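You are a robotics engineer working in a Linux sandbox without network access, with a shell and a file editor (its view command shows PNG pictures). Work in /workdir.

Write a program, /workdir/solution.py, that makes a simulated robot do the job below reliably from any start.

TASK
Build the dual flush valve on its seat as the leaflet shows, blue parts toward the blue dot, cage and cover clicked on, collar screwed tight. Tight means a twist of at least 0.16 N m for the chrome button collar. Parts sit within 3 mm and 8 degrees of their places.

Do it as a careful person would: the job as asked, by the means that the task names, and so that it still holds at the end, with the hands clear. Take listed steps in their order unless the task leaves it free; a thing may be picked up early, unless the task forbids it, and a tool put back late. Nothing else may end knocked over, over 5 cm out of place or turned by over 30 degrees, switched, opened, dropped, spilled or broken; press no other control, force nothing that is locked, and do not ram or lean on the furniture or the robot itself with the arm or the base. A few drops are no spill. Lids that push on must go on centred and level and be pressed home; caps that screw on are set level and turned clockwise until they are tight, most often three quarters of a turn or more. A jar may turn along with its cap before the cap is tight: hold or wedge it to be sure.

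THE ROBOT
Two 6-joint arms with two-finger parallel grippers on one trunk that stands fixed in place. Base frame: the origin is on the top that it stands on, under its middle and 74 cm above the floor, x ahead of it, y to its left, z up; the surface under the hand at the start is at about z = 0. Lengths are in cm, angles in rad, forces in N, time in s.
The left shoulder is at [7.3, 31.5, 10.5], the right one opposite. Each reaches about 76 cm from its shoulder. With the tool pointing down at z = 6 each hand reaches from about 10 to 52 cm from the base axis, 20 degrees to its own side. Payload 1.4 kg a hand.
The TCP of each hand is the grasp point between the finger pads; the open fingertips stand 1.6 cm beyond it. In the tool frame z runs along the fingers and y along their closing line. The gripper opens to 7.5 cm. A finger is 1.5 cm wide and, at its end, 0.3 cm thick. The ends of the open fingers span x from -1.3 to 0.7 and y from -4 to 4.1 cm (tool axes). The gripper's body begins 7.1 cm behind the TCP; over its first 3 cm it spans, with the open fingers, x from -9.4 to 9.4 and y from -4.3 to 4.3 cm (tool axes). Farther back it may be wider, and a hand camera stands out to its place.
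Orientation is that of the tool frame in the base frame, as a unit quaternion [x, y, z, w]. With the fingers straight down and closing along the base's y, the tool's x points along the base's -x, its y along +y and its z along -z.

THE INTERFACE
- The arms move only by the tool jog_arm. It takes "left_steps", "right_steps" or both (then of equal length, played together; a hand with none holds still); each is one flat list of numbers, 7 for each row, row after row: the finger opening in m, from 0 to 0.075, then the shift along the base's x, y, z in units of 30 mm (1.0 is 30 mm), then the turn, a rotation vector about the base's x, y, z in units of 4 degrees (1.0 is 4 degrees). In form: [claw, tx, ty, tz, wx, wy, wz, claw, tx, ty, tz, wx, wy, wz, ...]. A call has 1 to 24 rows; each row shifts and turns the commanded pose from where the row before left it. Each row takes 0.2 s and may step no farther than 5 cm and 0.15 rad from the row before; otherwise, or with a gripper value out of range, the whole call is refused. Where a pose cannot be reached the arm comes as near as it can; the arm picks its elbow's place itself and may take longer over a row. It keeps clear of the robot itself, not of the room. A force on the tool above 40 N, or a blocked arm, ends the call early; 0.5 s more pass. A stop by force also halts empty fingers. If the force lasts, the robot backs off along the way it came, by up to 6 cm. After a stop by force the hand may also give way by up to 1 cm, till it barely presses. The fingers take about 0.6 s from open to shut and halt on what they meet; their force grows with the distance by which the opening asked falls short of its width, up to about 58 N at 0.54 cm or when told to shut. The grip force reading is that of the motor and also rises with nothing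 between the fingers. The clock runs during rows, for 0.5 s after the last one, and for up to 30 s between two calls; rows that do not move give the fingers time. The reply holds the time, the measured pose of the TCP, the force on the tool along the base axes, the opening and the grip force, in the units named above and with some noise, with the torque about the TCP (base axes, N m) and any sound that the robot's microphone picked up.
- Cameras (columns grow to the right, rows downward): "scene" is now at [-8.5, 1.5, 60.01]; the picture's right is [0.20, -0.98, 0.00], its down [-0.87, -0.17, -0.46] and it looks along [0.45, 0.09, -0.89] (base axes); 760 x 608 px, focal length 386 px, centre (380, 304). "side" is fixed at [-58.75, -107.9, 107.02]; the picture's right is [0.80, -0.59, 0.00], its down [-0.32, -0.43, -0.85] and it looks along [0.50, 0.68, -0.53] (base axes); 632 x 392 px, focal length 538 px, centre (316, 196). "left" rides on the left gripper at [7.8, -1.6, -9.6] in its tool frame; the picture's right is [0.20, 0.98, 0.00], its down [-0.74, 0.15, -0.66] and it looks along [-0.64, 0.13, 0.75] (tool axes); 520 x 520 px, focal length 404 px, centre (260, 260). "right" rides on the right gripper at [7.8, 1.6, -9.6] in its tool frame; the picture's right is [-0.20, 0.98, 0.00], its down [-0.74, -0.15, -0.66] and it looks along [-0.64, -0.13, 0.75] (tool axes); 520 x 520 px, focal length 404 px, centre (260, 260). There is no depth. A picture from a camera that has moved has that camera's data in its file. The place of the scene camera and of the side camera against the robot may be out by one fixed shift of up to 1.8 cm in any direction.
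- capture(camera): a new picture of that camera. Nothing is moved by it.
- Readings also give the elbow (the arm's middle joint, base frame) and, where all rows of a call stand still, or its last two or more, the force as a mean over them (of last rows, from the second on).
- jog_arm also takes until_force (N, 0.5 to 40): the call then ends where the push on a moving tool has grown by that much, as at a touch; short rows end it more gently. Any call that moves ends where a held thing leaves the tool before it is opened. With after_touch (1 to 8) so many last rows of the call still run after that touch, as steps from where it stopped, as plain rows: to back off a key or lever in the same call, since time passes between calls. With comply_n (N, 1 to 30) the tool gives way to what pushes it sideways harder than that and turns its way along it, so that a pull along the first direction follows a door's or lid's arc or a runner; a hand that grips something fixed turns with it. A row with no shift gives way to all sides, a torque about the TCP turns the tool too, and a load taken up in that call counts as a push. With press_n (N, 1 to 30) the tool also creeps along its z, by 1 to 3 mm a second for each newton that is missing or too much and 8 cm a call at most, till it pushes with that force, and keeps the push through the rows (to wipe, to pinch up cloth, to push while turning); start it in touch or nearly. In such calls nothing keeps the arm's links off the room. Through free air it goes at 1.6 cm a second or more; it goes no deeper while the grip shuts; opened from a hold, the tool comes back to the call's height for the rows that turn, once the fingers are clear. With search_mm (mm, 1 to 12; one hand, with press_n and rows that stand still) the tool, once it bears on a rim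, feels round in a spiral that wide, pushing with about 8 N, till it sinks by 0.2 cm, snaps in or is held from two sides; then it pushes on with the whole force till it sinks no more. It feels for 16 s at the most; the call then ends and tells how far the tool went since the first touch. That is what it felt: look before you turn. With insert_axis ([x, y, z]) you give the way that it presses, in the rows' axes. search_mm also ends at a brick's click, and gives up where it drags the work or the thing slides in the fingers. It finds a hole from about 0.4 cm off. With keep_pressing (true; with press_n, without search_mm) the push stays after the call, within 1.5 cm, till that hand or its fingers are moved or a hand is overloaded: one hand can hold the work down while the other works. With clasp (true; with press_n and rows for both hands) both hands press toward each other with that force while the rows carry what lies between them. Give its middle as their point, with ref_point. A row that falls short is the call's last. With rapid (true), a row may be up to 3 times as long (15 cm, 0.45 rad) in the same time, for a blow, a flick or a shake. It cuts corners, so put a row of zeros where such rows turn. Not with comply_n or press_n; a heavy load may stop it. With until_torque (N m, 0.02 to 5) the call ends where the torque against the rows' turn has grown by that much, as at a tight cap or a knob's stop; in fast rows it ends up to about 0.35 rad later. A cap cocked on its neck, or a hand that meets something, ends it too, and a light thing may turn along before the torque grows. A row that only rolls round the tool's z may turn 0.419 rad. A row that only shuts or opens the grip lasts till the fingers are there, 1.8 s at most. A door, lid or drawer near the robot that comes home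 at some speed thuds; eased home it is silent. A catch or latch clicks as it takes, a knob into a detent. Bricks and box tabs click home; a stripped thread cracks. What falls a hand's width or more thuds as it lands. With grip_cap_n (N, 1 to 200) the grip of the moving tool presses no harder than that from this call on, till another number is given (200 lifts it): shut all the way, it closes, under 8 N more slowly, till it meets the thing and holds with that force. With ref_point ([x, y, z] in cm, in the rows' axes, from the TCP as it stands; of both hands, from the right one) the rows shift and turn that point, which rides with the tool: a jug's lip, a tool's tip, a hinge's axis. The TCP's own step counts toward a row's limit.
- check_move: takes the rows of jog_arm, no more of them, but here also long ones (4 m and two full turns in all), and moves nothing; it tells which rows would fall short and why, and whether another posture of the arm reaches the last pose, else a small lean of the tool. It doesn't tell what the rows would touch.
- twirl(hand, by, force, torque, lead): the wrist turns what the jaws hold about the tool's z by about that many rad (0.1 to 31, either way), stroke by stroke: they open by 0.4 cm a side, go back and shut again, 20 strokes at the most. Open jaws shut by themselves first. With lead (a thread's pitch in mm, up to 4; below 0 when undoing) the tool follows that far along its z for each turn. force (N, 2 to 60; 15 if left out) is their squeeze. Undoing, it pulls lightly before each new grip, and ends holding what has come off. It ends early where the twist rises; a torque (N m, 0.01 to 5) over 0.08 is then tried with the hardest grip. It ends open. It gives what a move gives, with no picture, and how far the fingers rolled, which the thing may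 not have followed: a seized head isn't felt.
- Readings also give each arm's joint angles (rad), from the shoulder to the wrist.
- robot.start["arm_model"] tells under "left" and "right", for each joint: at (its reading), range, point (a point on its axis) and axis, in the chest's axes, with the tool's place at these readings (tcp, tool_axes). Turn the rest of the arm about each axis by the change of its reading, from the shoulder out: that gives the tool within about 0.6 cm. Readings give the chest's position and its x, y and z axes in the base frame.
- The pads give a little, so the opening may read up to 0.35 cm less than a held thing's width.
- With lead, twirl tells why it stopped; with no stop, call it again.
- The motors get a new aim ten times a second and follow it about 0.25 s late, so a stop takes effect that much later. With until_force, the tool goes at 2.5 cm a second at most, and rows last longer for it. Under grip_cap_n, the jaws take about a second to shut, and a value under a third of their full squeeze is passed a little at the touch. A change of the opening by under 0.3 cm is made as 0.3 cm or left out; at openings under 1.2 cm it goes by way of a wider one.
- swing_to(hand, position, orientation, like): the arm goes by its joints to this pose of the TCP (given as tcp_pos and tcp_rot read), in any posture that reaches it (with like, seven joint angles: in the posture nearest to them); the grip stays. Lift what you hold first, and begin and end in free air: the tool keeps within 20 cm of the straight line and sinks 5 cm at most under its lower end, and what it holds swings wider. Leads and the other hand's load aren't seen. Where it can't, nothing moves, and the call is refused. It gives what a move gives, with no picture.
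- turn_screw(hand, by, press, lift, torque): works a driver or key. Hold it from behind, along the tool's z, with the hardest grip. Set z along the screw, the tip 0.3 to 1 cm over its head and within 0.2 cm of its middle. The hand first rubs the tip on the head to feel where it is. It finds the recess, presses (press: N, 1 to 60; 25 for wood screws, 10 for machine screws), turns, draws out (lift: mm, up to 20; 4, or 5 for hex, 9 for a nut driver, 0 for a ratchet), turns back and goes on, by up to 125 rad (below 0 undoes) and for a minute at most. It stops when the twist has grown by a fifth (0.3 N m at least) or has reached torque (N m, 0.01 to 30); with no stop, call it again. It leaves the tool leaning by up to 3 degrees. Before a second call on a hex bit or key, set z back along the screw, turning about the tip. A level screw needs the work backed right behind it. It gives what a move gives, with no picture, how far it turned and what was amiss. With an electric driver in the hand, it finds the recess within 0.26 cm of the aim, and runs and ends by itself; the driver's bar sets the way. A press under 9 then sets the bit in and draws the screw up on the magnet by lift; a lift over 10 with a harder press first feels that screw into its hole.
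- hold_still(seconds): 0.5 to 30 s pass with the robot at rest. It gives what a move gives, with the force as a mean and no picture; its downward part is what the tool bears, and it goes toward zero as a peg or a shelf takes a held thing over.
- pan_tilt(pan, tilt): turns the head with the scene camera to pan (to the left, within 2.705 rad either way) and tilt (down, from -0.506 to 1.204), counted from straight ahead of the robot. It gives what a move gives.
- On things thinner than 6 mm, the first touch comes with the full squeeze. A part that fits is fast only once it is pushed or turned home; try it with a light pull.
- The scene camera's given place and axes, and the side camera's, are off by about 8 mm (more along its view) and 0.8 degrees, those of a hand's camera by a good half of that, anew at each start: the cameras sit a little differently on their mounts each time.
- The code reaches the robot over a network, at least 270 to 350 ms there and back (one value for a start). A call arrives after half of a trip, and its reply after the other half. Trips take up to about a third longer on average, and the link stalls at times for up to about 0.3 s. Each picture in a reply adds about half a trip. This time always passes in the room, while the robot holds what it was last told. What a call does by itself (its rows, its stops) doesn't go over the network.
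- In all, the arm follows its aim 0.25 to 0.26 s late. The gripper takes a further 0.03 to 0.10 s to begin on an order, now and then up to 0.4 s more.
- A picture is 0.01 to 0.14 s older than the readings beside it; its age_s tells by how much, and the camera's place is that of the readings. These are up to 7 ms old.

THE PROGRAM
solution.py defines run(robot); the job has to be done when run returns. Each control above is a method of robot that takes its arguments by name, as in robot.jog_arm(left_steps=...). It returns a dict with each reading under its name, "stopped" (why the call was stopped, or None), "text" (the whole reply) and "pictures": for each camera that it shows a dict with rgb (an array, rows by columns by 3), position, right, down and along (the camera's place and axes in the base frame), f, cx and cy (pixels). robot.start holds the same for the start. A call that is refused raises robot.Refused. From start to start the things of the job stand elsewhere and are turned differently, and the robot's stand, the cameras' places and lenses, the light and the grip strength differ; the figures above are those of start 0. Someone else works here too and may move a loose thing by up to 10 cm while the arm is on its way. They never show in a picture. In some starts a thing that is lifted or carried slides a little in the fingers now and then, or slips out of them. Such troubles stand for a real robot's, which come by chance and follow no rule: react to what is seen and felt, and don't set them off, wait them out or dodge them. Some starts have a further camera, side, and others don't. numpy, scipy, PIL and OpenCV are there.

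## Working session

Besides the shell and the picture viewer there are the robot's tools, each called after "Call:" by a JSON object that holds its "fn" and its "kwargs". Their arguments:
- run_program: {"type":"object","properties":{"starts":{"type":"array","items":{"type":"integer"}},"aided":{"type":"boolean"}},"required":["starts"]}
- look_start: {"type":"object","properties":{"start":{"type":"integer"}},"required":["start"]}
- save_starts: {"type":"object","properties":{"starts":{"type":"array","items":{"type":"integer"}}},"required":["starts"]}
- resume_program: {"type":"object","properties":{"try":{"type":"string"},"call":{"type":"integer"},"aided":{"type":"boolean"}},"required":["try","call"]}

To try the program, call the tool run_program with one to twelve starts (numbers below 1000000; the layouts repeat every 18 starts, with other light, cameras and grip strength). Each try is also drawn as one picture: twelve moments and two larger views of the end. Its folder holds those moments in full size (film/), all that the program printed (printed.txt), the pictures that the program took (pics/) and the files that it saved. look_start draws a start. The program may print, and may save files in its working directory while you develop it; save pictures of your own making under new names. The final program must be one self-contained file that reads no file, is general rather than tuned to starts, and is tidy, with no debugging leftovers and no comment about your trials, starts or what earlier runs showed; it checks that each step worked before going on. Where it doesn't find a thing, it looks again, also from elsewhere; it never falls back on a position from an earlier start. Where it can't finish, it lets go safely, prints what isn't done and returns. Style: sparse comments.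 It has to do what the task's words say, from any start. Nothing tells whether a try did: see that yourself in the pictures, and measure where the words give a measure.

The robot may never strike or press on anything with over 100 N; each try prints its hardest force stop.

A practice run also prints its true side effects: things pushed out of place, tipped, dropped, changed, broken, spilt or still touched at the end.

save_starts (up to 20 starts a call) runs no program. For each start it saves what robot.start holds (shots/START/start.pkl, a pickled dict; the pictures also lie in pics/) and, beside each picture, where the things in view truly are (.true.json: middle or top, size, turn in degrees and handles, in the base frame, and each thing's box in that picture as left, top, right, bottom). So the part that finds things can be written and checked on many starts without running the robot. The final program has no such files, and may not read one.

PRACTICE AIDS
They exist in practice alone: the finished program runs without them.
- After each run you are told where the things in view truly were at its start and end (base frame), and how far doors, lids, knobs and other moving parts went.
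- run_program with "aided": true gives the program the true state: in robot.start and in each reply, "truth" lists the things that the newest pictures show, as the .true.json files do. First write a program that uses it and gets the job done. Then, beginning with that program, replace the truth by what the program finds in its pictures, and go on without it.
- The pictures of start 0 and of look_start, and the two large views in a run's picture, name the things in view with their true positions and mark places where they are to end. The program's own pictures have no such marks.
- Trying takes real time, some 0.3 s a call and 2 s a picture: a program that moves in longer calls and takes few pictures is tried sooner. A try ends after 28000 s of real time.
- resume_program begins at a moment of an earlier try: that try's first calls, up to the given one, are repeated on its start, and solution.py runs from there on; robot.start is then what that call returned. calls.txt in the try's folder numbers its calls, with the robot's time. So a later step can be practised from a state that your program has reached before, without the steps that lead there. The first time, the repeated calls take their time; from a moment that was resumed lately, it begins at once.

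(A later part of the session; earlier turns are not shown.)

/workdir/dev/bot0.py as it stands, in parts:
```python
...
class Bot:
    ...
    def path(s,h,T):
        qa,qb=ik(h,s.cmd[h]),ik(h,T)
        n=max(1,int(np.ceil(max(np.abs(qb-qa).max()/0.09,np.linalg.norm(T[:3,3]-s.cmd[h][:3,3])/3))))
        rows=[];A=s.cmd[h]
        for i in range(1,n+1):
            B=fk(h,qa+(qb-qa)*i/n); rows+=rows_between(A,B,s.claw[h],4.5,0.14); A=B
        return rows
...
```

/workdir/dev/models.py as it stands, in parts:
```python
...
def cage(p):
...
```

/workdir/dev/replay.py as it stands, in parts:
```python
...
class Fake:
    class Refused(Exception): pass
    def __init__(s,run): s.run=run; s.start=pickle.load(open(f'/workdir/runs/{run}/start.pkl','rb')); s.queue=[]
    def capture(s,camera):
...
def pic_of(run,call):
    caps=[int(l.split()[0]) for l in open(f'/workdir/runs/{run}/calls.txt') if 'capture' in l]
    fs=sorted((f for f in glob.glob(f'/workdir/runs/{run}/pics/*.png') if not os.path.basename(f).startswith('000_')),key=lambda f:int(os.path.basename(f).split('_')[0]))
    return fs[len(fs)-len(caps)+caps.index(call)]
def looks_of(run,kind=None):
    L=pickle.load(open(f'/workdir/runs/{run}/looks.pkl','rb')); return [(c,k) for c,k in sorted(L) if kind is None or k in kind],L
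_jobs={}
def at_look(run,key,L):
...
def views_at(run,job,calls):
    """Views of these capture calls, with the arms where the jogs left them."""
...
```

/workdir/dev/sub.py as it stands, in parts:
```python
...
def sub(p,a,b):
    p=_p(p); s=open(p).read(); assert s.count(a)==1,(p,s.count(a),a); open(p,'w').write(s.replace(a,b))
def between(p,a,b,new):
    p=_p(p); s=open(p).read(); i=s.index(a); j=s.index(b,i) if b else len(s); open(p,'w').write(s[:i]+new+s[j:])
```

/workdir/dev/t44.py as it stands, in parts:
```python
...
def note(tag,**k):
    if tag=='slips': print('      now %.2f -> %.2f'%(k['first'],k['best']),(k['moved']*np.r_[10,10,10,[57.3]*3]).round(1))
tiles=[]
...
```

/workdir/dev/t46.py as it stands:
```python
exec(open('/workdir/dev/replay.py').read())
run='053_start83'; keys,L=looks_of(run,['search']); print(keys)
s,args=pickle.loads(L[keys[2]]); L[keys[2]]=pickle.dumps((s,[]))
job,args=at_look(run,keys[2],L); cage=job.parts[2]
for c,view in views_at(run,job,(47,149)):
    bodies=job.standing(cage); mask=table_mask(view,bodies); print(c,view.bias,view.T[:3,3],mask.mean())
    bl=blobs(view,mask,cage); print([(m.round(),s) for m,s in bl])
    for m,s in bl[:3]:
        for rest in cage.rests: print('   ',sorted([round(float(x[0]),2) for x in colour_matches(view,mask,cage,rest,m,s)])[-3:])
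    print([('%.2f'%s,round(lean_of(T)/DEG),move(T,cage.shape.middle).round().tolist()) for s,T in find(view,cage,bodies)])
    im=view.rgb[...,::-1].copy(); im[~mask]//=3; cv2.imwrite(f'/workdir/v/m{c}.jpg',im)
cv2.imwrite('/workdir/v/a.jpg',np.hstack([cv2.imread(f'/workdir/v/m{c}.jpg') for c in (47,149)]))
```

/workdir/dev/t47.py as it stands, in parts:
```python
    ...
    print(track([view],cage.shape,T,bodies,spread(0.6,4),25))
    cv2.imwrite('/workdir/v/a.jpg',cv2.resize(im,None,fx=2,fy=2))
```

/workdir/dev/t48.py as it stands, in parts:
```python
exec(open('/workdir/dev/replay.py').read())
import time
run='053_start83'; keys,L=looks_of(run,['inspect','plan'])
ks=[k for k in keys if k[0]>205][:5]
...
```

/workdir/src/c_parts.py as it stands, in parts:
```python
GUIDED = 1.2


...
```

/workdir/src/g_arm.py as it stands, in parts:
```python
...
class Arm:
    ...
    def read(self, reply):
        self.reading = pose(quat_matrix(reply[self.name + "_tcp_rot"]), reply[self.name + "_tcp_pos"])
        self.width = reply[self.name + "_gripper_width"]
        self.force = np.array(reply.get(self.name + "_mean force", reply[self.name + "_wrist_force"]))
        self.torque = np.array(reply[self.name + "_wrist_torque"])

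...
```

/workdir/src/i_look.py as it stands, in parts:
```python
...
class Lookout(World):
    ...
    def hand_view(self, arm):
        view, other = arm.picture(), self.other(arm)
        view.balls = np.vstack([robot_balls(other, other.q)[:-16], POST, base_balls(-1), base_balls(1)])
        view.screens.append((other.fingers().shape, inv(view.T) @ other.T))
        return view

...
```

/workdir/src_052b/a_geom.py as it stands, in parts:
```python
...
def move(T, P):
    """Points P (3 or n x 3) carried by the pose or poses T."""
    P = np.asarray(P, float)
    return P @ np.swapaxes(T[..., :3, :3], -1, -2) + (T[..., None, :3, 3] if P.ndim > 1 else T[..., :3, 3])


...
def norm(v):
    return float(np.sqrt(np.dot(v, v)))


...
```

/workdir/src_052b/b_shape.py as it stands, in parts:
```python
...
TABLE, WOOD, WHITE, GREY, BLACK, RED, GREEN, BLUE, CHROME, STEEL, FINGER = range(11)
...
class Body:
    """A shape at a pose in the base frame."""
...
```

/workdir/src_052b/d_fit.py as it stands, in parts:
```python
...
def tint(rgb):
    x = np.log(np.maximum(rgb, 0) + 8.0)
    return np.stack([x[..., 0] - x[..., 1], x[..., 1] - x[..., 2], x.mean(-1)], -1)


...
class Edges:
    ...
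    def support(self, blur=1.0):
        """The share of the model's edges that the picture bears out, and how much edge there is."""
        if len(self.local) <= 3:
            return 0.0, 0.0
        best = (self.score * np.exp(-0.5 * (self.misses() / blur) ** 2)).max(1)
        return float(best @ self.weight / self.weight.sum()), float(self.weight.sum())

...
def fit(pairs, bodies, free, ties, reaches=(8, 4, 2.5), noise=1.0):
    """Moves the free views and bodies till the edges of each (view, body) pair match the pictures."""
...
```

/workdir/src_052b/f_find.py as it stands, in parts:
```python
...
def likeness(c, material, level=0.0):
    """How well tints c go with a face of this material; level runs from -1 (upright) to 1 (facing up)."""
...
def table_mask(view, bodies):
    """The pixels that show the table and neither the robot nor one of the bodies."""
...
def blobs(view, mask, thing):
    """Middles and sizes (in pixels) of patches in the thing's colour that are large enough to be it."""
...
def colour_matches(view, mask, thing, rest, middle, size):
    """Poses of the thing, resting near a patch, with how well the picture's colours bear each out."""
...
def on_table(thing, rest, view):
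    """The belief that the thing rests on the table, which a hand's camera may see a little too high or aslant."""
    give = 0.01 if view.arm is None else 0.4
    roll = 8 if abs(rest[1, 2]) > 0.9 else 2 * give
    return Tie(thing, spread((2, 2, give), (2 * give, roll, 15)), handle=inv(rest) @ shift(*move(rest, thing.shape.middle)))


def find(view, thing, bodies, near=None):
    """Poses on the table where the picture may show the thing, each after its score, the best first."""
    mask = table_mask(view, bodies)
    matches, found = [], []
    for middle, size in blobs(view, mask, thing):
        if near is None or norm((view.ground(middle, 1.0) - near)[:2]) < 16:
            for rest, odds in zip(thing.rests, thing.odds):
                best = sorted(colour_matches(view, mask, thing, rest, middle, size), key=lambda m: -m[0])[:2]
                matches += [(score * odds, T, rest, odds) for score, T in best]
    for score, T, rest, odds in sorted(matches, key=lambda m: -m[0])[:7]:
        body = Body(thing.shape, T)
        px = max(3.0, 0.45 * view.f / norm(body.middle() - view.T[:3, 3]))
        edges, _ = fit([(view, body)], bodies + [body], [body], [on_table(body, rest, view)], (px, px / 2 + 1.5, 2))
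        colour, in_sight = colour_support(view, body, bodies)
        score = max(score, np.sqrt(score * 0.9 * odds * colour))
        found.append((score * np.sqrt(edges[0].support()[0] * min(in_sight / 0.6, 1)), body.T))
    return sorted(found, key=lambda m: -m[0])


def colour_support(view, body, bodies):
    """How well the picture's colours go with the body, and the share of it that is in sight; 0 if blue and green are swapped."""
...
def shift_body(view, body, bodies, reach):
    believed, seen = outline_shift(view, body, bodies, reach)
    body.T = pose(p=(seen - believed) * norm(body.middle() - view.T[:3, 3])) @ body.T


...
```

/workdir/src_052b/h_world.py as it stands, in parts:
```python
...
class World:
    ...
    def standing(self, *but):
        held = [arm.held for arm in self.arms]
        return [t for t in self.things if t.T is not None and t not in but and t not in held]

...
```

```bash
cd /workdir; cat > dev/t49.py <<'EOF'
exec(open('/workdir/dev/replay.py').read())
import time
run='053_start83'; keys,L=looks_of(run,['inspect','plan'])
ks=[k for k in keys if k[0]>205][:5]
job,args=at_look(run,ks[1],L); cage=job.parts[2]; T0=cage.T.copy()
ims=[]
for c,view in views_at(run,job,(47,149)):
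    bodies=job.standing(cage); mask=table_mask(view,bodies)
    cc=tint(view.smooth)-view.bias
    like=np.maximum(likeness(cc,WHITE,1),likeness(cc,WHITE,-1))
    im=view.rgb[...,::-1].copy(); im[~mask]//=3
    ims.append(np.vstack([im,np.repeat((like*255).astype(np.uint8)[...,None],3,2)]))
    for middle,size in blobs(view,mask,cage):
        print(middle,size)
        for ri,(rest,odds) in enumerate(zip(cage.rests,cage.odds)):
            best=sorted(colour_matches(view,mask,cage,rest,middle,size),key=lambda m:-m[0])[:2]
            for s,T in best:
                out=[]
                for mode in (0,1):
                    t0=time.time()
                    body=Body(cage.shape,T); px=max(3.0,0.45*view.f/norm(body.middle()-view.T[:3,3]))
                    if mode: shift_body(view,body,bodies+[body],4*px)
                    edges,_=fit([(view,body)],bodies+[body],[body],[on_table(body,rest,view)],(px,px/2+1.5,2))
                    out.append('%.2f %.2f %.2fs'%(edges[0].support()[0],colour_support(view,body,bodies)[0],time.time()-t0))
                print(ri,'%.2f'%s,round(px),out)
cv2.imwrite('/workdir/v/a.jpg',np.hstack(ims))
EOF
python3 dev/t49.py
```

```text
[317.5 148. ] 117.0
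0 0.48 9 ['0.10 0.41 0.04s', '0.10 0.40 0.12s']
0 0.42 9 ['0.04 0.33 0.04s', '0.11 0.36 0.11s']
1 0.47 8 ['0.20 0.58 0.04s', '0.84 0.79 0.11s']
1 0.41 8 ['0.11 0.44 0.04s', '0.19 0.59 0.10s']
2 0.48 8 ['0.13 0.49 0.04s', '0.13 0.50 0.10s']
2 0.42 8 ['0.12 0.49 0.04s', '0.13 0.48 0.10s']
[ 28.  309.5] 103.5
0 0.48 5 ['0.02 0.44 0.02s', '0.06 0.35 0.05s']
0 0.48 5 ['0.02 0.46 0.02s', '0.06 0.33 0.05s']
1 0.47 5 ['0.01 0.33 0.02s', '0.05 0.36 0.05s']
1 0.46 5 ['0.06 0.43 0.02s', '0.05 0.42 0.05s']
2 0.47 5 ['0.01 0.28 0.02s', '0.05 0.34 0.05s']
2 0.46 4 ['0.01 0.33 0.02s', '0.05 0.37 0.04s']
[313.5 151.5] 116.5
0 0.45 9 ['0.07 0.36 0.03s', '0.10 0.39 0.11s']
0 0.45 9 ['0.08 0.40 0.03s', '0.08 0.50 0.10s']
1 0.51 8 ['0.07 0.35 0.04s', '0.33 0.64 0.09s']
1 0.44 8 ['0.09 0.45 0.04s', '0.15 0.55 0.10s']
2 0.46 8 ['0.14 0.50 0.04s', '0.12 0.47 0.10s']
2 0.43 8 ['0.09 0.43 0.04s', '0.13 0.48 0.11s']
[ 35.  322.5] 101.5
0 0.48 5 ['0.02 0.44 0.02s', '0.05 0.34 0.05s']
0 0.48 5 ['0.01 0.42 0.02s', '0.06 0.32 0.05s']
1 0.44 5 ['0.02 0.28 0.02s', '0.02 0.23 0.05s']
1 0.43 5 ['0.02 0.22 0.02s', '0.02 0.22 0.04s']
2 0.44 5 ['0.02 0.23 0.02s', '0.02 0.22 0.05s']
2 0.43 5 ['0.02 0.22 0.02s', '0.02 0.21 0.04s']
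```

View /workdir/v/a.jpg

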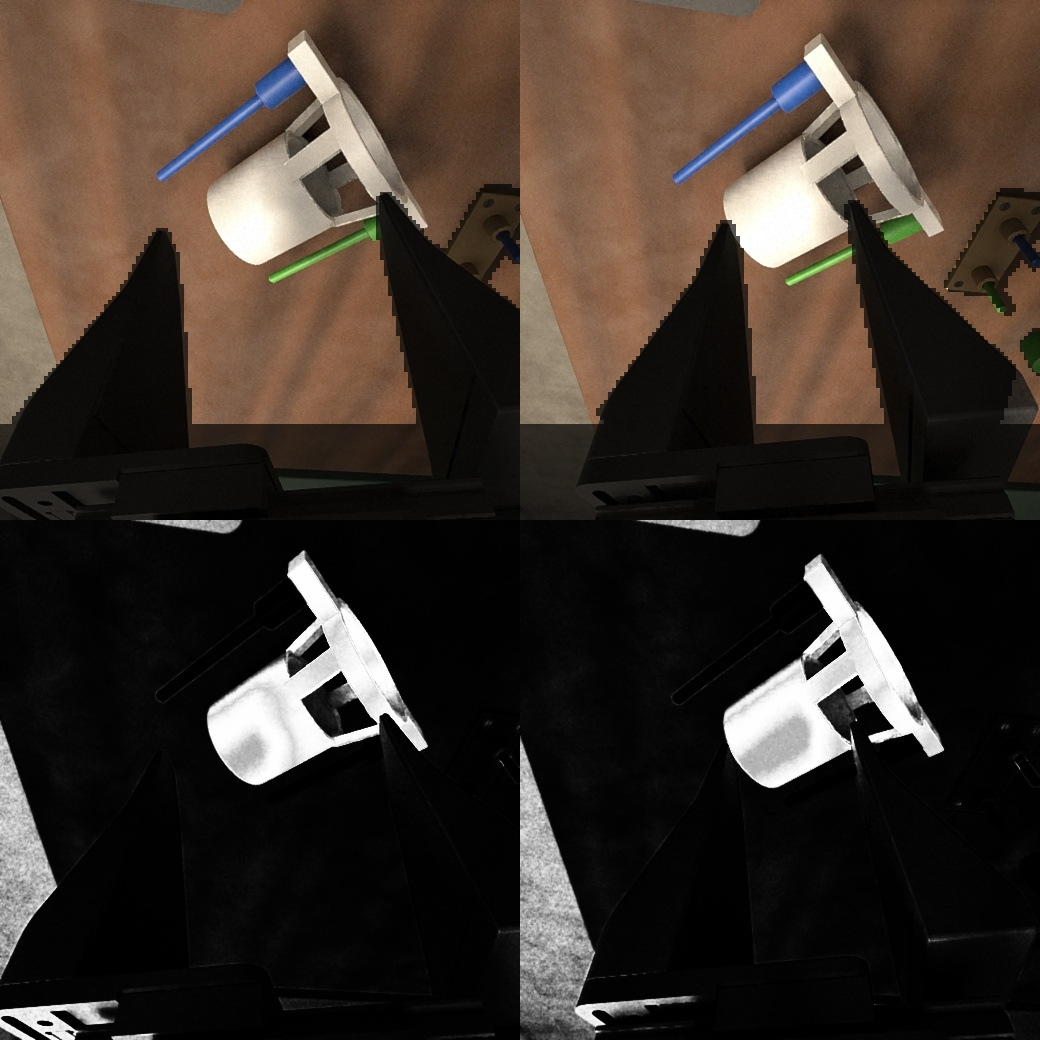

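```bash
cd /workdir; cp -r src src_053; cat dev/sub.py; cat > dev/e13.py <<'EOF'
from sub import *
between('f','    for score, T, rest, odds in sorted(matches, key=lambda m: -m[0])[:7]:','    return sorted(found, key=lambda m: -m[0])\n\n\ndef colour_support','''    for reach in (0, 2.2) if view.arm else (0,):
        for score, T, rest, odds in sorted(matches, key=lambda m: -m[0])[:7]:
            body = Body(thing.shape, T)
            tie, scale = on_table(body, rest, view), view.f / norm(body.middle() - view.T[:3, 3])
            if reach:
                shift_body(view, body, bodies + [body], min(reach * scale, 45))
            px = max(3.0, 0.45 * scale)
            edges, _ = fit([(view, body)], bodies + [body], [body], [tie], (px, px / 2 + 1.5, 2))
            colour, in_sight = colour_support(view, body, bodies)
            score = max(score, np.sqrt(score * 0.9 * odds * colour))
            found.append((score * np.sqrt(edges[0].support()[0] * min(in_sight / 0.6, 1)), body.T))
        if any(score > 0.4 for score, _ in found):
            break
''')
EOF
cd dev; python3 e13.py; cd ..; diff src_053/f_find.py src/f_find.py; python3 dev/t46.py
```

```text
import glob
def _p(p): return glob.glob(f'/workdir/src/{p}_*.py')[0] if len(p)==1 else '/workdir/'+p
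def sub(p,a,b):
    p=_p(p); s=open(p).read(); assert s.count(a)==1,(p,s.count(a),a); open(p,'w').write(s.replace(a,b))
def between(p,a,b,new):
    p=_p(p); s=open(p).read(); i=s.index(a); j=s.index(b,i) if b else len(s); open(p,'w').write(s[:i]+new+s[j:])
108,114c108,120
<     for score, T, rest, odds in sorted(matches, key=lambda m: -m[0])[:7]:
<         body = Body(thing.shape, T)
<         px = max(3.0, 0.45 * view.f / norm(body.middle() - view.T[:3, 3]))
<         edges, _ = fit([(view, body)], bodies + [body], [body], [on_table(body, rest, view)], (px, px / 2 + 1.5, 2))
<         colour, in_sight = colour_support(view, body, bodies)
<         score = max(score, np.sqrt(score * 0.9 * odds * colour))
<         found.append((score * np.sqrt(edges[0].support()[0] * min(in_sight / 0.6, 1)), body.T))
---
>     for reach in (0, 2.2) if view.arm else (0,):
>         for score, T, rest, odds in sorted(matches, key=lambda m: -m[0])[:7]:
>             body = Body(thing.shape, T)
>             tie, scale = on_table(body, rest, view), view.f / norm(body.middle() - view.T[:3, 3])
>             if reach:
>                 shift_body(view, body, bodies + [body], min(reach * scale, 45))
>             px = max(3.0, 0.45 * scale)
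>             edges, _ = fit([(view, body)], bodies + [body], [body], [tie], (px, px / 2 + 1.5, 2))
>             colour, in_sight = colour_support(view, body, bodies)
>             score = max(score, np.sqrt(score * 0.9 * odds * colour))
>             found.append((score * np.sqrt(edges[0].support()[0] * min(in_sight / 0.6, 1)), body.T))
>         if any(score > 0.4 for score, _ in found):
>             break
[(0, 'search'), (37, 'search'), (136, 'search'), (165, 'search')]
47 [-0.05 -0.02  4.59] [ 11.22 -36.    22.55] 0.6481065088757396
[(array([318., 148.]), np.float64(117.0)), (array([ 28., 310.]), np.float64(103.5))]
    [0.41, 0.42, 0.48]
    [0.37, 0.41, 0.47]
    [0.4, 0.42, 0.48]
    [0.48, 0.48, 0.48]
    [0.46, 0.46, 0.47]
    [0.46, 0.46, 0.47]
[('0.53', 94, [14.0, -48.0, 3.0]), ('0.22', 95, [14.0, -49.0, 2.0]), ('0.16', 95, [16.0, -46.0, 3.0]), ('0.15', 94, [16.0, -46.0, 3.0]), ('0.15', 1, [17.0, -47.0, 5.0]), ('0.15', 1, [17.0, -47.0, 5.0]), ('0.11', 0, [-4.0, -65.0, 5.0]), ('0.10', 95, [-5.0, -67.0, 3.0]), ('0.09', 95, [-6.0, -68.0, 3.0]), ('0.09', 0, [-5.0, -63.0, 5.0]), ('0.08', 96, [-5.0, -62.0, 3.0]), ('0.04', 0, [-6.0, -63.0, 5.0]), ('0.04', 0, [-6.0, -63.0, 5.0]), ('0.03', 95, [-7.0, -63.0, 3.0])]
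149 [-0.05 -0.02  4.6 ] [ 11.3  -35.96  22.48] 0.647810650887574
[(array([314., 152.]), np.float64(116.5)), (array([ 35., 322.]), np.float64(101.5))]
    [0.42, 0.45, 0.45]
    [0.42, 0.44, 0.51]
    [0.42, 0.43, 0.46]
    [0.46, 0.48, 0.48]
    [0.43, 0.43, 0.44]
    [0.43, 0.43, 0.44]
[('0.55', 94, [14.0, -48.0, 3.0]), ('0.19', 96, [14.0, -48.0, 3.0]), ('0.14', 1, [17.0, -47.0, 5.0]), ('0.13', 95, [14.0, -49.0, 3.0]), ('0.13', 96, [13.0, -50.0, 3.0]), ('0.11', 3, [17.0, -47.0, 5.0]), ('0.09', 0, [-5.0, -65.0, 5.0]), ('0.09', 0, [-5.0, -65.0, 5.0]), ('0.05', 95, [-6.0, -61.0, 3.0]), ('0.05', 95, [-6.0, -60.0, 3.0]), ('0.04', 0, [-5.0, -65.0, 5.0]), ('0.04', 95, [-7.0, -63.0, 3.0]), ('0.04', 95, [-6.0, -61.0, 3.0]), ('0.04', 0, [-5.0, -65.0, 5.0])]
```

```bash
cd /workdir; cat > dev/t50.py <<'EOF'
exec(open('/workdir/dev/replay.py').read())
import re
s=open('/workdir/src_053/f_find.py').read(); i=s.index('def find(view'); j=s.index('def colour_support')
exec(s[i:j].replace('def find(','def old_find('))
n=0
for d in sorted(glob.glob('/workdir/runs/'+sys.argv[1]+'_*')):
    run=os.path.basename(d); keys,L=looks_of(run,['inspect'])
    for k in keys:
        job,args=at_look(run,k,L); part=args[1]
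        f=pic_of(run,k[0]); r=_jobs[run][1]; r.queue=[f]
        view=job.hand_view([a for a in job.arms if a.name in f][0])
        bodies=job.standing(part); near=part.middle()
        a=old_find(view,part,bodies,near); n+=1
        if a and a[0][0]<=0.4:
            b=find(view,part,bodies,near)
            print(run,k,part.name,'%.2f -> %.2f'%(a[0][0],b[0][0]),(move(a[0][1],part.shape.middle)-near).round(1),(move(b[0][1],part.shape.middle)-near).round(1),flush=True)
print(n)
EOF
(python3 dev/t50.py 053 > /tmp/a.txt &  python3 dev/t50.py 052 > /tmp/b.txt; wait); cat /tmp/a.txt /tmp/b.txt
```

```text
053_start74 (110, 'inspect') cage 0.38 -> 0.52 [-1.1 -0.6  0.5] [-0.2 -0.3  0.4]
053_start74 (130, 'inspect') cage 0.01 -> 0.01 [-4.4 14.4  0.3] [-4.4 14.4  0.3]
053_start74 (184, 'inspect') blue float 0.10 -> 0.38 [ 3.5 -0.2 -0.2] [-0.1  0.3  0.1]
053_start75 (132, 'inspect') cage 0.08 -> 0.10 [ -7.3 -20.5  -0.2] [ -6.4 -18.   -0.4]
053_start75 (309, 'inspect') collar 0.35 -> 0.49 [ 0.6 -1.1 -0.6] [ 0.  -0.8  0.2]
053_start76 (96, 'inspect') cage 0.02 -> 0.02 [-14.    2.7   2. ] [-14.    2.7   2. ]
053_start76 (113, 'inspect') cage 0.39 -> 0.39 [0.  0.1 0.4] [0.  0.1 0.4]
053_start76 (485, 'inspect') green button 0.34 -> 0.34 [ 0.  -0.1  0.2] [ 0.  -0.1  0.2]
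053_start77 (127, 'inspect') cage 0.00 -> 0.00 [ 1397.5 -4008.5     0. ] [ 1397.5 -4008.5     0. ]
053_start77 (140, 'inspect') cage 0.15 -> 0.15 [ 17.2 -39.5   0.1] [ 18.1 -40.9  -0.1]
053_start77 (384, 'inspect') collar 0.37 -> 0.40 [-0.1 -0.7 -0.2] [-0.1 -0.2  0.3]
053_start78 (100, 'inspect') cage 0.14 -> 0.16 [-5.8 37.2  0.3] [-7.8 38.3  1. ]
053_start78 (320, 'inspect') collar 0.36 -> 0.50 [ 1.8 -1.7 -1. ] [ 0.  -0.3  0.4]
053_start79 (98, 'inspect') cage 0.06 -> 0.10 [-12.3  -3.4   1.7] [42.9  5.9  0.1]
053_start79 (250, 'inspect') blue float 0.17 -> 0.18 [-1.9 -0.3  0. ] [-2.2  0.6 -0.1]
053_start79 (262, 'inspect') blue float 0.37 -> 0.38 [-0.9  3.5  0.3] [-0.8  4.7  0.3]
053_start79 (275, 'inspect') blue float 0.38 -> 0.39 [-0.9  4.5  0.3] [-0.9  4.8  0.3]
053_start79 (288, 'inspect') blue float 0.38 -> 0.39 [-0.9  4.6  0.3] [-0.9  4.6  0.4]
053_start79 (301, 'inspect') blue float 0.36 -> 0.41 [-0.9  4.2  0.4] [-1.   3.   0.2]
053_start79 (315, 'inspect') blue float 0.39 -> 0.40 [-0.6  4.4  0.3] [-0.6  4.7  0.2]
053_start81 (120, 'inspect') cage 0.00 -> 0.01 [ 3889.7 -2217.      0. ] [-13.5  10.4   1.9]
053_start81 (122, 'inspect') cage 0.01 -> 0.01 [-13.4  10.9   1.8] [-13.4  10.9   1.8]
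053_start82 (133, 'inspect') cage 0.17 -> 0.20 [ 11.  -13.4   0.1] [ 11.5 -11.8  -1.3]
053_start83 (211, 'inspect') cage 0.10 -> 0.11 [4.5 3.2 2.3] [4.3 2.9 2.2]
053_start83 (232, 'inspect') cage 0.00 -> 0.00 [-8.1 11.7  0.1] [-8.1 11.7  0.1]
168
052_start62 (108, 'inspect') cage 0.13 -> 0.20 [18.1 -0.9  0. ] [18.5 -5.1 -1.1]
052_start62 (126, 'inspect') cage 0.33 -> 0.33 [-0.1  0.1  0.5] [-0.1  0.1  0.5]
052_start63 (126, 'inspect') cage 0.00 -> 0.00 [ 3230.9 -1937.4     0. ] [ 3230.9 -1937.4     0. ]
052_start64 (302, 'inspect') collar 0.34 -> 0.39 [ 0.2 -0.4 -0.2] [ 0.1 -0.3  0.1]
052_start65 (343, 'inspect') blue push rod 0.40 -> 0.40 [ 0.3 -0.6 -0.4] [ 0.3 -0.6 -0.4]
052_start65 (406, 'inspect') collar 0.36 -> 0.50 [ 0.9 -0.4 -0.9] [ 0.3 -0.1  0.1]
052_start66 (120, 'inspect') cage 0.28 -> 0.52 [0.7 0.5 0.1] [ 0.1 -0.2  0.6]
052_start68 (97, 'inspect') cage 0.17 -> 0.19 [ -22.8 -198.4    0.1] [ -2.6 -58.6   0.5]
052_start70 (135, 'inspect') cage 0.11 -> 0.11 [ -1.3 -27.8  -0.1] [ -1.3 -27.8  -0.1]
052_start70 (318, 'inspect') collar 0.39 -> 0.46 [ 0.5 -1.  -0.2] [ 0.3 -0.8  0.3]
052_start71 (109, 'inspect') cage 0.03 -> 0.03 [ 1.4 12.2 -0.1] [ 1.4 12.2 -0.1]
052_start71 (141, 'inspect') cage 0.11 -> 0.13 [ 2.4 -4.5  0.3] [ 3.  -3.2 -0.4]
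052_start71 (456, 'inspect') blue button 0.39 -> 0.39 [-0.1  0.1  0.3] [-0.1  0.1  0.3]
052_start71 (466, 'inspect') blue button 0.39 -> 0.39 [-0.2 -0.1  0.5] [-0.2 -0.1  0.5]
052_start71 (476, 'inspect') blue button 0.38 -> 0.38 [-0.3  0.8  1. ] [-0.3  0.8  1. ]
052_start71 (481, 'inspect') blue button 0.39 -> 0.39 [-0.7  0.8  1.9] [-0.7  0.8  1.9]
052_start71 (486, 'inspect') blue button 0.40 -> 0.40 [-0.2  1.   0.5] [-0.2  1.   0.5]
052_start71 (491, 'inspect') blue button 0.40 -> 0.40 [-0.7  0.7  1.6] [-0.7  0.7  1.6]
052_start71 (498, 'inspect') blue button 0.38 -> 0.38 [-0.2  0.8  0.9] [-0.2  0.8  0.9]
052_start71 (503, 'inspect') blue button 0.40 -> 0.40 [-0.8  1.   1.9] [-0.8  1.   1.9]
052_start71 (508, 'inspect') blue button 0.39 -> 0.39 [-0.3  0.8  0.9] [-0.3  0.8  0.9]
052_start71 (513, 'inspect') blue button 0.38 -> 0.38 [-0.8  0.9  2. ] [-0.8  0.9  2. ]
052_start71 (518, 'inspect') blue button 0.37 -> 0.37 [-0.3  0.5  1.7] [-0.3  0.5  1.7]
052_start71 (523, 'inspect') blue button 0.38 -> 0.38 [-0.8  0.9  2. ] [-0.8  0.9  2. ]
052_start71 (528, 'inspect') blue button 0.40 -> 0.40 [-0.3  0.4  1.9] [-0.3  0.4  1.9]
052_start71 (533, 'inspect') blue button 0.38 -> 0.38 [-0.8  1.1  1.9] [-0.8  1.1  1.9]
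052_start71 (540, 'inspect') blue button 0.39 -> 0.39 [-0.   0.   0.2] [-0.   0.   0.2]
052_start71 (545, 'inspect') blue button 0.39 -> 0.40 [ 0.1 -0.2  0. ] [ 0.1 -0.2  0. ]
052_start71 (668, 'inspect') blue button 0.40 -> 0.40 [-0.1  0.1 -0.1] [-0.1  0.1 -0.1]
052_start71 (993, 'inspect') blue button 0.38 -> 0.38 [ 0.  -0.2  0.2] [ 0.  -0.2  0.2]
052_start72 (115, 'inspect') cage 0.00 -> 0.00 [ 4275.6 -2140.5    -0. ] [ 4275.6 -2140.5    -0. ]
052_start72 (136, 'inspect') cage 0.39 -> 0.39 [-0.   0.1  0.5] [-0.   0.1  0.5]
052_start72 (288, 'inspect') blue push rod 0.40 -> 0.40 [ 0.5 -0.8 -0.4] [ 0.5 -0.8 -0.4]
052_start73 (133, 'inspect') cage 0.36 -> 0.61 [0.8 0.1 0.1] [ 0.  -0.3  0.6]
052_start73 (150, 'inspect') cage 0.06 -> 0.11 [ -5.9 -22.5   0.2] [ -6.3 -20.4  -0. ]
292
```

```bash
cd /workdir; cat > dev/e14.py <<'EOF'
from sub import *
sub('f','min(reach * scale, 45))','float(np.clip(reach * scale, 5, 45)))')
sub('c','GUIDED = 1.2\n','# ---------------------------------------------------------------- the parts\n\nGUIDED = 1.2  # this far into its fit, a part finds its way by itself\n')
EOF
cd dev; python3 e14.py; cd ..; head -8 src/c_parts.py; python3 dev/build.py
```

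```text
# ---------------------------------------------------------------- the parts

GUIDED = 1.2  # this far into its fit, a part finds its way by itself


def ring(material, inner, outer, height, bevel=0.0, mouth=0.0):
    """A ring with bevelled outer corners and a bevelled bore."""
    profile = [(inner + mouth, 0), (outer - bevel, 0), (outer, bevel), (outer, height - bevel), (outer - bevel, height),
2812 lines
```

Call:
{"fn": "run_program", "kwargs": {"starts": [86,87,88,89,90,91,92,93,94,95,96,97]}}

```text
start 86: the program ran to its end; ended at 1398 s after 550 calls; force stops 0; side effects: none; picture: runs/054_start86/film.png
truly, at the start (base frame, cm): red valve washer middle [33.4, -2.6, 0.5], turned 0.0 degrees; grey lift tube middle [41.4, 39.6, 3.9], turned -12.0 degrees; blue float middle [19.1, 17.8, 2.1], turned 89.0 degrees; green float middle [45.1, -18.9, 1.3], turned 133.0 degrees; blue push rod middle [27.3, -9.6, 2.5], turned -90.0 degrees; blue dotted button middle [23.0, 7.8, 1.1], turned -130.0 degrees; green push rod middle [27.3, -13.8, 2.5], turned -90.0 degrees; green dotted button middle [15.5, -2.7, 1.1], turned -163.0 degrees; valve cage middle [16.2, -15.3, 3.1], turned 174.0 degrees; grey valve cover middle [26.2, 32.5, 1.2], turned 91.0 degrees; chrome button collar middle [38.0, -10.6, 1.7], turned -32.0 degrees; valve leaflet middle [63.0, 14.6, 13.3], turned -102.0 degrees
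truly, at the end (base frame, cm): red valve washer middle [33.3, 11.8, 2.9], turned 16.0 degrees; grey lift tube middle [33.3, 11.9, 6.7], turned -57.0 degrees; blue float middle [33.3, 16.8, 7.5], turned 39.0 degrees; green float middle [33.3, 6.8, 6.7], turned -156.0 degrees; blue push rod middle [33.3, 12.8, 14.0], turned -61.0 degrees; blue dotted button middle [33.3, 12.8, 15.8], turned 85.0 degrees; green push rod middle [33.2, 10.8, 14.0], turned -58.0 degrees; green dotted button middle [33.2, 10.7, 15.8], turned -98.0 degrees; valve cage middle [33.3, 11.8, 7.6], turned -90.0 degrees; grey valve cover middle [33.3, 11.8, 12.4], turned 90.0 degrees; chrome button collar middle [33.3, 11.8, 13.8], turned -21.0 degrees
Trying again: the left arm stopped short (the cage slipped out)
The valve is built.

start 87: the program ran to its end; ended at 1427 s after 545 calls; force stops 0; side effects: none; picture: runs/054_start87/film.png
truly, at the start (base frame, cm): red valve washer middle [39.9, 6.7, 0.5], turned 164.0 degrees; grey lift tube middle [16.4, 18.3, 3.9], turned -126.0 degrees; blue float middle [21.6, 34.6, 2.1], turned -135.0 degrees; green float middle [37.2, 20.2, 1.3], turned -174.0 degrees; blue push rod middle [22.3, -14.6, 2.5], turned -90.0 degrees; blue dotted button middle [41.4, 41.8, 1.1], turned 62.0 degrees; green push rod middle [22.3, -18.8, 2.5], turned -90.0 degrees; green dotted button middle [9.7, -2.8, 1.1], turned 20.0 degrees; valve cage middle [50.8, -18.8, 3.1], turned -57.0 degrees; grey valve cover middle [25.1, 45.9, 1.2], turned 90.0 degrees; chrome button collar middle [35.6, -26.2, 1.7], turned 145.0 degrees; valve leaflet middle [57.0, 15.6, 13.3], turned -89.0 degrees
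truly, at the end (base frame, cm): red valve washer middle [28.3, 6.8, 2.9], turned 168.0 degrees; grey lift tube middle [28.4, 6.8, 6.7], turned -158.0 degrees; blue float middle [28.3, 11.8, 7.5], turned 82.0 degrees; green float middle [28.3, 1.7, 6.7], turned 128.0 degrees; blue push rod middle [28.3, 7.8, 14.0], turned -58.0 degrees; blue dotted button middle [28.2, 7.8, 15.8], turned 90.0 degrees; green push rod middle [28.3, 5.8, 14.0], turned -91.0 degrees; green dotted button middle [28.3, 5.7, 15.8], turned -91.0 degrees; valve cage middle [28.3, 6.8, 7.6], turned -90.0 degrees; grey valve cover middle [28.3, 6.8, 12.4], turned 90.0 degrees; chrome button collar middle [28.3, 6.8, 13.8], turned 175.0 degrees
Trying again: the jaws did not close on the green push rod
The valve is built.

start 88: the program ran to its end; ended at 1522 s after 580 calls; force stops 0; side effects: none; picture: runs/054_start88/film.png
truly, at the start (base frame, cm): red valve washer middle [11.3, 16.6, 0.5], turned 20.0 degrees; grey lift tube middle [45.0, -5.1, 3.9], turned -177.0 degrees; blue float middle [25.8, 4.6, 2.1], turned -96.0 degrees; green float middle [32.9, -39.5, 1.3], turned -27.0 degrees; blue push rod middle [27.3, -29.6, 2.5], turned -90.0 degrees; blue dotted button middle [21.2, 11.6, 1.1], turned -25.0 degrees; green push rod middle [27.3, -33.8, 2.5], turned -90.0 degrees; green dotted button middle [53.6, -42.8, 1.1], turned 81.0 degrees; valve cage middle [16.2, -14.3, 3.1], turned 44.0 degrees; grey valve cover middle [35.0, 18.6, 1.2], turned 86.0 degrees; chrome button collar middle [51.7, -33.1, 1.7], turned 169.0 degrees; valve leaflet middle [63.9, -4.3, 13.3], turned -96.0 degrees
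truly, at the end (base frame, cm): red valve washer middle [33.3, -8.1, 2.9], turned -9.0 degrees; grey lift tube middle [33.3, -8.1, 6.7], turned -163.0 degrees; blue float middle [33.3, -3.2, 7.5], turned -83.0 degrees; green float middle [33.3, -13.2, 6.7], turned 87.0 degrees; blue dotted button middle [33.3, -7.1, 15.8], turned 92.0 degrees; green dotted button middle [33.4, -9.2, 15.8], turned -87.0 degrees; valve cage middle [33.3, -8.2, 7.6], turned -90.0 degrees; grey valve cover middle [33.3, -8.2, 12.4], turned 90.0 degrees; chrome button collar middle [33.3, -8.2, 13.8], turned -136.0 degrees
The valve is built.

start 89: the program ran to its end; ended at 1337 s after 516 calls; force stops 0; side effects: none; picture: runs/054_start89/film.png
truly, at the start (base frame, cm): red valve washer middle [15.7, 25.0, 0.5], turned 163.0 degrees; grey lift tube middle [26.2, 36.4, 3.9], turned -103.0 degrees; blue float middle [24.6, 8.0, 2.1], turned -61.0 degrees; green float middle [19.1, -5.6, 1.3], turned -131.0 degrees; blue push rod middle [27.3, 0.4, 2.5], turned -90.0 degrees; blue dotted button middle [7.8, 51.4, 1.1], turned -10.0 degrees; green push rod middle [27.3, -3.8, 2.5], turned -90.0 degrees; green dotted button middle [15.6, 9.4, 1.1], turned -166.0 degrees; valve cage middle [45.4, -9.4, 3.1], turned 175.0 degrees; grey valve cover middle [40.8, 46.8, 1.2], turned -167.0 degrees; chrome button collar middle [45.4, 28.1, 1.7], turned 75.0 degrees; valve leaflet middle [62.9, 29.3, 13.3], turned -82.0 degrees
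truly, at the end (base frame, cm): red valve washer middle [33.2, 21.9, 2.9], turned 125.0 degrees; grey lift tube middle [33.2, 21.9, 6.7], turned -140.0 degrees; blue float middle [33.4, 26.8, 7.5], turned 41.0 degrees; green float middle [33.3, 16.8, 6.7], turned -134.0 degrees; blue push rod middle [33.3, 22.8, 14.0], turned -47.0 degrees; blue dotted button middle [33.3, 22.8, 15.8], turned 87.0 degrees; green push rod middle [33.3, 20.8, 14.0], turned -30.0 degrees; green dotted button middle [33.3, 20.8, 15.8], turned -93.0 degrees; valve cage middle [33.3, 21.8, 7.6], turned -90.0 degrees; grey valve cover middle [33.3, 21.8, 12.4], turned 90.0 degrees; chrome button collar middle [33.3, 21.8, 13.8], turned 76.0 degrees; grey nozzle strip middle [24.8, -85.9, 0.8], turned -90.0 degrees
The valve is built.

start 90: the program ran to its end; ended at 1968 s after 741 calls; force stops 0; side effects: none; picture: runs/054_start90/film.png
truly, at the start (base frame, cm): red valve washer middle [21.2, 47.9, 0.5], turned -165.0 degrees; grey lift tube middle [39.7, 27.7, 3.9], turned 123.0 degrees; blue float middle [15.9, 6.0, 2.1], turned -40.0 degrees; green float middle [14.7, 19.5, 1.3], turned 11.0 degrees; blue push rod middle [22.3, -4.6, 2.5], turned -90.0 degrees; blue dotted button middle [20.5, 39.5, 1.1], turned 121.0 degrees; green push rod middle [22.3, -8.8, 2.5], turned -90.0 degrees; green dotted button middle [31.3, -0.9, 1.1], turned 161.0 degrees; valve cage middle [47.7, -20.1, 3.1], turned -129.0 degrees; grey valve cover middle [38.1, 49.5, 1.2], turned -151.0 degrees; chrome button collar middle [3.4, 10.0, 1.7], turned 144.0 degrees
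truly, at the end (base frame, cm): red valve washer middle [28.3, 16.8, 2.9], turned 76.0 degrees; grey lift tube middle [28.2, 16.7, 6.7], turned 83.0 degrees; blue float middle [28.3, 21.8, 7.5], turned -38.0 degrees; green float middle [28.3, 11.8, 6.7], turned -62.0 degrees; blue dotted button middle [20.5, 39.5, 1.1], turned 121.0 degrees; green push rod middle [22.3, -8.8, 2.5], turned -90.0 degrees; green dotted button middle [31.3, -0.9, 1.1], turned 161.0 degrees; valve cage middle [28.3, 16.8, 7.6], turned -90.0 degrees; grey valve cover middle [28.3, 16.8, 12.4], turned 90.0 degrees; chrome button collar middle [3.4, 10.0, 1.7], turned 144.0 degrees; white water spreader middle [27.8, -77.9, 0.5], turned -90.0 degrees
Trying again: the cage is not where it was seen
Trying again: the cage is not where it was seen
Trying again: the cage was not found
Trying again: the cage is not where it was seen
Trying again: the cage is not where it was seen
Trying again: the cage was not found
Trying again: the jaws did not close on the cover
Trying again: the green push rod is not where it was seen
Trying again: the green push rod is not where it was seen
Trying again: the green push rod is not where it was seen
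Trying again: the green push rod is not where it was seen
Trying again: the green push rod is not where it was seen
Trying again: the green push rod is not where it was seen
Trying again: the green push rod is not where it was seen
Trying again: the green push rod is not where it was seen
Stopped: gave up on the green push rod. Not fitted: green push rod, collar, blue button, green button.

start 91: the program ran to its end; ended at 1385 s after 553 calls; force stops 0; side effects: none; picture: runs/054_start91/film.png
truly, at the start (base frame, cm): red valve washer middle [45.7, 23.4, 0.5], turned -30.0 degrees; grey lift tube middle [42.9, -26.7, 3.9], turned -148.0 degrees; blue float middle [30.4, 11.9, 2.1], turned -68.0 degrees; green float middle [16.8, -14.5, 1.3], turned -180.0 degrees; blue dotted button middle [31.3, 26.8, 1.1], turned 15.0 degrees; green dotted button middle [37.3, -44.9, 1.1], turned 162.0 degrees; valve cage middle [18.5, -47.2, 3.1], turned -4.0 degrees; grey valve cover middle [22.4, -2.0, 1.2], turned -92.0 degrees; chrome button collar middle [27.2, -22.2, 1.7], turned 109.0 degrees; valve leaflet middle [63.3, -16.0, 13.3], turned -92.0 degrees
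truly, at the end (base frame, cm): red valve washer middle [33.2, -8.1, 2.9], turned -86.0 degrees; grey lift tube middle [33.2, -8.1, 6.7], turned -102.0 degrees; blue float middle [33.3, -3.2, 7.5], turned -51.0 degrees; green float middle [33.3, -13.2, 6.7], turned 179.0 degrees; blue dotted button middle [33.3, -7.2, 15.8], turned 92.0 degrees; green dotted button middle [33.3, -9.2, 15.8], turned -88.0 degrees; valve cage middle [33.3, -8.2, 7.6], turned -90.0 degrees; grey valve cover middle [33.3, -8.2, 12.4], turned -90.0 degrees; chrome button collar middle [33.3, -8.2, 13.8], turned 139.0 degrees
The valve is built.

start 92: the program ran to its end; ended at 1378 s after 545 calls; force stops 0; side effects: none; picture: runs/054_start92/film.png
truly, at the start (base frame, cm): red valve washer middle [21.7, -11.9, 0.5], turned -60.0 degrees; grey lift tube middle [40.4, 26.6, 3.9], turned 131.0 degrees; blue float middle [34.4, 18.3, 2.1], turned -161.0 degrees; green float middle [47.6, -25.3, 1.3], turned -23.0 degrees; blue push rod middle [27.3, -24.6, 2.5], turned -90.0 degrees; blue dotted button middle [25.2, 11.6, 1.1], turned 111.0 degrees; green dotted button middle [47.7, -9.5, 1.1], turned -178.0 degrees; valve cage middle [20.4, -43.2, 3.1], turned 108.0 degrees; grey valve cover middle [44.8, 13.5, 1.2], turned 109.0 degrees; chrome button collar middle [36.2, -19.9, 1.7], turned 6.0 degrees; valve leaflet middle [61.8, -4.5, 13.3], turned -91.0 degrees
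truly, at the end (base frame, cm): red valve washer middle [33.2, -3.2, 2.9], turned -63.0 degrees; grey lift tube middle [33.2, -3.2, 6.7], turned 88.0 degrees; blue float middle [33.3, 1.8, 7.5], turned 136.0 degrees; green float middle [33.3, -8.2, 6.7], turned 67.0 degrees; blue dotted button middle [33.3, -2.2, 15.8], turned 89.0 degrees; green dotted button middle [33.3, -4.3, 15.8], turned -93.0 degrees; valve cage middle [33.3, -3.2, 7.6], turned -90.0 degrees; grey valve cover middle [33.3, -3.2, 12.4], turned 90.0 degrees; chrome button collar middle [33.3, -3.2, 13.8], turned 51.0 degrees
The valve is built.

start 93: the program ran to its end; ended at 1194 s after 472 calls; force stops 0; side effects: none; picture: runs/054_start93/film.png
truly, at the start (base frame, cm): red valve washer middle [13.4, 19.7, 0.5], turned -130.0 degrees; grey lift tube middle [25.7, 31.4, 3.9], turned 112.0 degrees; blue float middle [20.4, 1.0, 2.1], turned -127.0 degrees; green float middle [47.5, -8.8, 1.3], turned -42.0 degrees; blue push rod middle [27.3, -29.6, 2.5], turned -90.0 degrees; blue dotted button middle [24.8, 9.3, 1.1], turned 151.0 degrees; green push rod middle [27.3, -33.8, 2.5], turned -90.0 degrees; green dotted button middle [20.8, -15.8, 1.1], turned -101.0 degrees; valve cage middle [42.5, -26.6, 3.1], turned -13.0 degrees; grey valve cover middle [41.0, 22.2, 1.2], turned -38.0 degrees; chrome button collar middle [50.4, -42.7, 1.7], turned -139.0 degrees; valve leaflet middle [63.0, -6.9, 13.3], turned -90.0 degrees
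truly, at the end (base frame, cm): red valve washer middle [33.3, -8.3, 2.9], turned -62.0 degrees; grey lift tube middle [33.3, -8.3, 6.7], turned 34.0 degrees; blue float middle [33.3, -3.2, 7.5], turned -113.0 degrees; green float middle [33.3, -13.2, 6.7], turned 3.0 degrees; blue dotted button middle [33.2, -7.3, 15.8], turned 90.0 degrees; green dotted button middle [33.2, -9.4, 15.8], turned -91.0 degrees; valve cage middle [33.3, -8.2, 7.6], turned -90.0 degrees; grey valve cover middle [33.3, -8.2, 12.4], turned -90.0 degrees; chrome button collar middle [33.3, -8.2, 13.8], turned -80.0 degrees
The valve is built.

start 94: the program ran to its end; ended at 1568 s after 631 calls; force stops 0; side effects: none; picture: runs/054_start94/film.png
truly, at the start (base frame, cm): red valve washer middle [39.4, 15.2, 0.5], turned 16.0 degrees; grey lift tube middle [29.4, 29.9, 3.9], turned -75.0 degrees; blue float middle [36.9, 40.2, 2.1], turned 165.0 degrees; green float middle [37.9, -1.2, 1.3], turned -19.0 degrees; blue push rod middle [22.3, -14.6, 2.5], turned -90.0 degrees; blue dotted button middle [12.0, 20.7, 1.1], turned 13.0 degrees; green push rod middle [22.3, -18.8, 2.5], turned -90.0 degrees; green dotted button middle [14.7, -9.5, 1.1], turned 165.0 degrees; valve cage middle [33.3, -11.9, 3.1], turned -107.0 degrees; grey valve cover middle [9.9, 11.2, 1.2], turned -170.0 degrees; chrome button collar middle [28.6, -31.1, 1.7], turned 123.0 degrees; valve leaflet middle [56.7, -2.0, 13.3], turned -87.0 degrees
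truly, at the end (base frame, cm): red valve washer middle [28.3, 6.7, 2.9], turned 60.0 degrees; grey lift tube middle [28.3, 6.7, 6.7], turned -125.0 degrees; blue float middle [28.3, 11.8, 7.5], turned 51.0 degrees; green float middle [28.3, 1.8, 6.7], turned -93.0 degrees; blue dotted button middle [28.4, 7.9, 15.8], turned 83.0 degrees; green dotted button middle [28.1, 5.9, 15.8], turned -96.0 degrees; valve cage middle [28.3, 6.8, 7.6], turned -90.0 degrees; grey valve cover middle [28.3, 6.8, 12.4], turned -90.0 degrees; chrome button collar middle [28.3, 6.8, 13.8], turned -149.0 degrees
Trying again: the cage is not where it was seen
Trying again: the left arm stopped short (the blue button slipped out)
The valve is built.

start 95: the program ran to its end; ended at 2072 s after 785 calls; force stops 0; side effects: none; picture: runs/054_start95/film.png
truly, at the start (base frame, cm): red valve washer middle [29.5, -8.3, 0.5], turned -32.0 degrees; grey lift tube middle [13.0, 3.7, 3.9], turned 140.0 degrees; blue float middle [40.3, 3.4, 2.1], turned 32.0 degrees; green float middle [4.9, 15.2, 1.3], turned 127.0 degrees; blue dotted button middle [42.7, 19.6, 1.1], turned 2.0 degrees; green dotted button middle [37.2, -2.9, 1.1], turned 23.0 degrees; valve cage middle [34.4, -25.9, 3.1], turned 137.0 degrees; grey valve cover middle [29.2, 44.0, 1.2], turned -106.0 degrees; chrome button collar middle [9.1, -14.8, 1.7], turned 143.0 degrees; valve leaflet middle [57.0, 7.7, 13.3], turned -84.0 degrees
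truly, at the end (base frame, cm): red valve washer middle [28.3, 6.8, 2.9], turned -15.0 degrees; grey lift tube middle [28.2, 6.8, 6.7], turned 173.0 degrees; blue float middle [40.3, 3.4, 2.1], turned 32.0 degrees; green float middle [4.9, 15.2, 1.3], turned 127.0 degrees; blue dotted button middle [42.7, 19.6, 1.1], turned 2.0 degrees; green dotted button middle [37.2, -2.9, 1.1], turned 23.0 degrees; valve cage middle [34.4, -25.9, 3.1], turned 137.0 degrees; grey valve cover middle [29.2, 44.0, 1.2], turned -106.0 degrees; chrome button collar middle [9.1, -14.8, 1.7], turned 143.0 degrees
Trying again: the cage was not found
Trying again: the cage was not found
Trying again: the cage was not found
Trying again: the cage was not found
Trying again: the cage was not found
Trying again: the cage was not found
Trying again: the cage was not found
Trying again: the cage was not found
Stopped: gave up on the cage. Not fitted: cage, blue float, green float, cover, blue push rod, green push rod, collar, blue button, green button.

start 96: the program ran to its end; ended at 1606 s after 608 calls; force stops 0; side effects: none; picture: runs/054_start96/film.png
truly, at the start (base frame, cm): red valve washer middle [29.0, 48.7, 0.5], turned 17.0 degrees; grey lift tube middle [16.5, 39.5, 3.9], turned 96.0 degrees; blue float middle [16.4, 18.9, 2.1], turned -40.0 degrees; green float middle [15.0, 13.1, 1.3], turned 179.0 degrees; blue push rod middle [27.3, 0.4, 2.5], turned -90.0 degrees; blue dotted button middle [27.1, 42.1, 1.1], turned -93.0 degrees; green push rod middle [27.3, -3.8, 2.5], turned -90.0 degrees; green dotted button middle [10.8, 2.0, 1.1], turned 45.0 degrees; valve cage middle [15.8, -9.4, 3.1], turned 9.0 degrees; grey valve cover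 middle [48.0, 48.5, 1.2], turned -54.0 degrees; chrome button collar middle [41.8, -0.8, 1.7], turned 97.0 degrees
truly, at the end (base frame, cm): red valve washer middle [33.4, 21.8, 2.9], turned -100.0 degrees; grey lift tube middle [33.3, 21.8, 6.7], turned 0.0 degrees; blue float middle [33.4, 26.8, 7.5], turned 36.0 degrees; green float middle [33.3, 16.7, 6.7], turned 149.0 degrees; blue push rod middle [33.3, 22.8, 14.0], turned -47.0 degrees; blue dotted button middle [33.3, 22.8, 15.8], turned 87.0 degrees; green push rod middle [33.3, 20.8, 14.0], turned -14.0 degrees; green dotted button middle [33.3, 20.8, 15.8], turned -93.0 degrees; valve cage middle [33.3, 21.8, 7.6], turned -90.0 degrees; grey valve cover middle [33.3, 21.8, 12.4], turned -90.0 degrees; chrome button collar middle [33.3, 21.8, 13.8], turned 111.0 degrees; grey nozzle strip middle [24.8, -85.9, 0.8], turned -90.0 degrees
Trying again: the jaws did not close on the washer
Trying again: the left arm stopped short (stopped in row 6 (left hand): the held thing left the tool; the commanded pose is now the measured one)
The valve is built.

start 97: the program ran to its end; ended at 1311 s after 502 calls; force stops 0; side effects: none; picture: runs/054_start97/film.png
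truly, at the start (base frame, cm): red valve washer middle [24.5, 34.1, 0.5], turned 163.0 degrees; grey lift tube middle [34.7, -13.6, 3.9], turned 76.0 degrees; blue float middle [25.7, 25.2, 2.1], turned -71.0 degrees; green float middle [26.3, 15.7, 1.3], turned 54.0 degrees; blue dotted button middle [14.6, 5.7, 1.1], turned -5.0 degrees; green dotted button middle [17.0, -15.7, 1.1], turned 88.0 degrees; valve cage middle [14.9, -5.0, 3.1], turned -78.0 degrees; grey valve cover middle [47.1, 30.4, 1.2], turned 129.0 degrees; chrome button collar middle [48.5, -31.5, 1.7], turned -122.0 degrees; valve leaflet middle [59.7, -0.4, 13.3], turned -95.0 degrees
truly, at the end (base frame, cm): red valve washer middle [33.3, 1.8, 2.9], turned 108.0 degrees; grey lift tube middle [33.3, 1.9, 6.7], turned 91.0 degrees; blue float middle [33.3, 6.8, 7.5], turned -151.0 degrees; green float middle [33.3, -3.1, 6.7], turned 8.0 degrees; blue dotted button middle [33.3, 2.8, 15.8], turned 90.0 degrees; green dotted button middle [33.2, 0.7, 15.8], turned -90.0 degrees; valve cage middle [33.3, 1.8, 7.6], turned -90.0 degrees; grey valve cover middle [33.3, 1.8, 12.4], turned 90.0 degrees; chrome button collar middle [33.3, 1.8, 13.8], turned -77.0 degrees
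Trying again: the right arm stopped short (the cage slipped out)
The valve is built.
```

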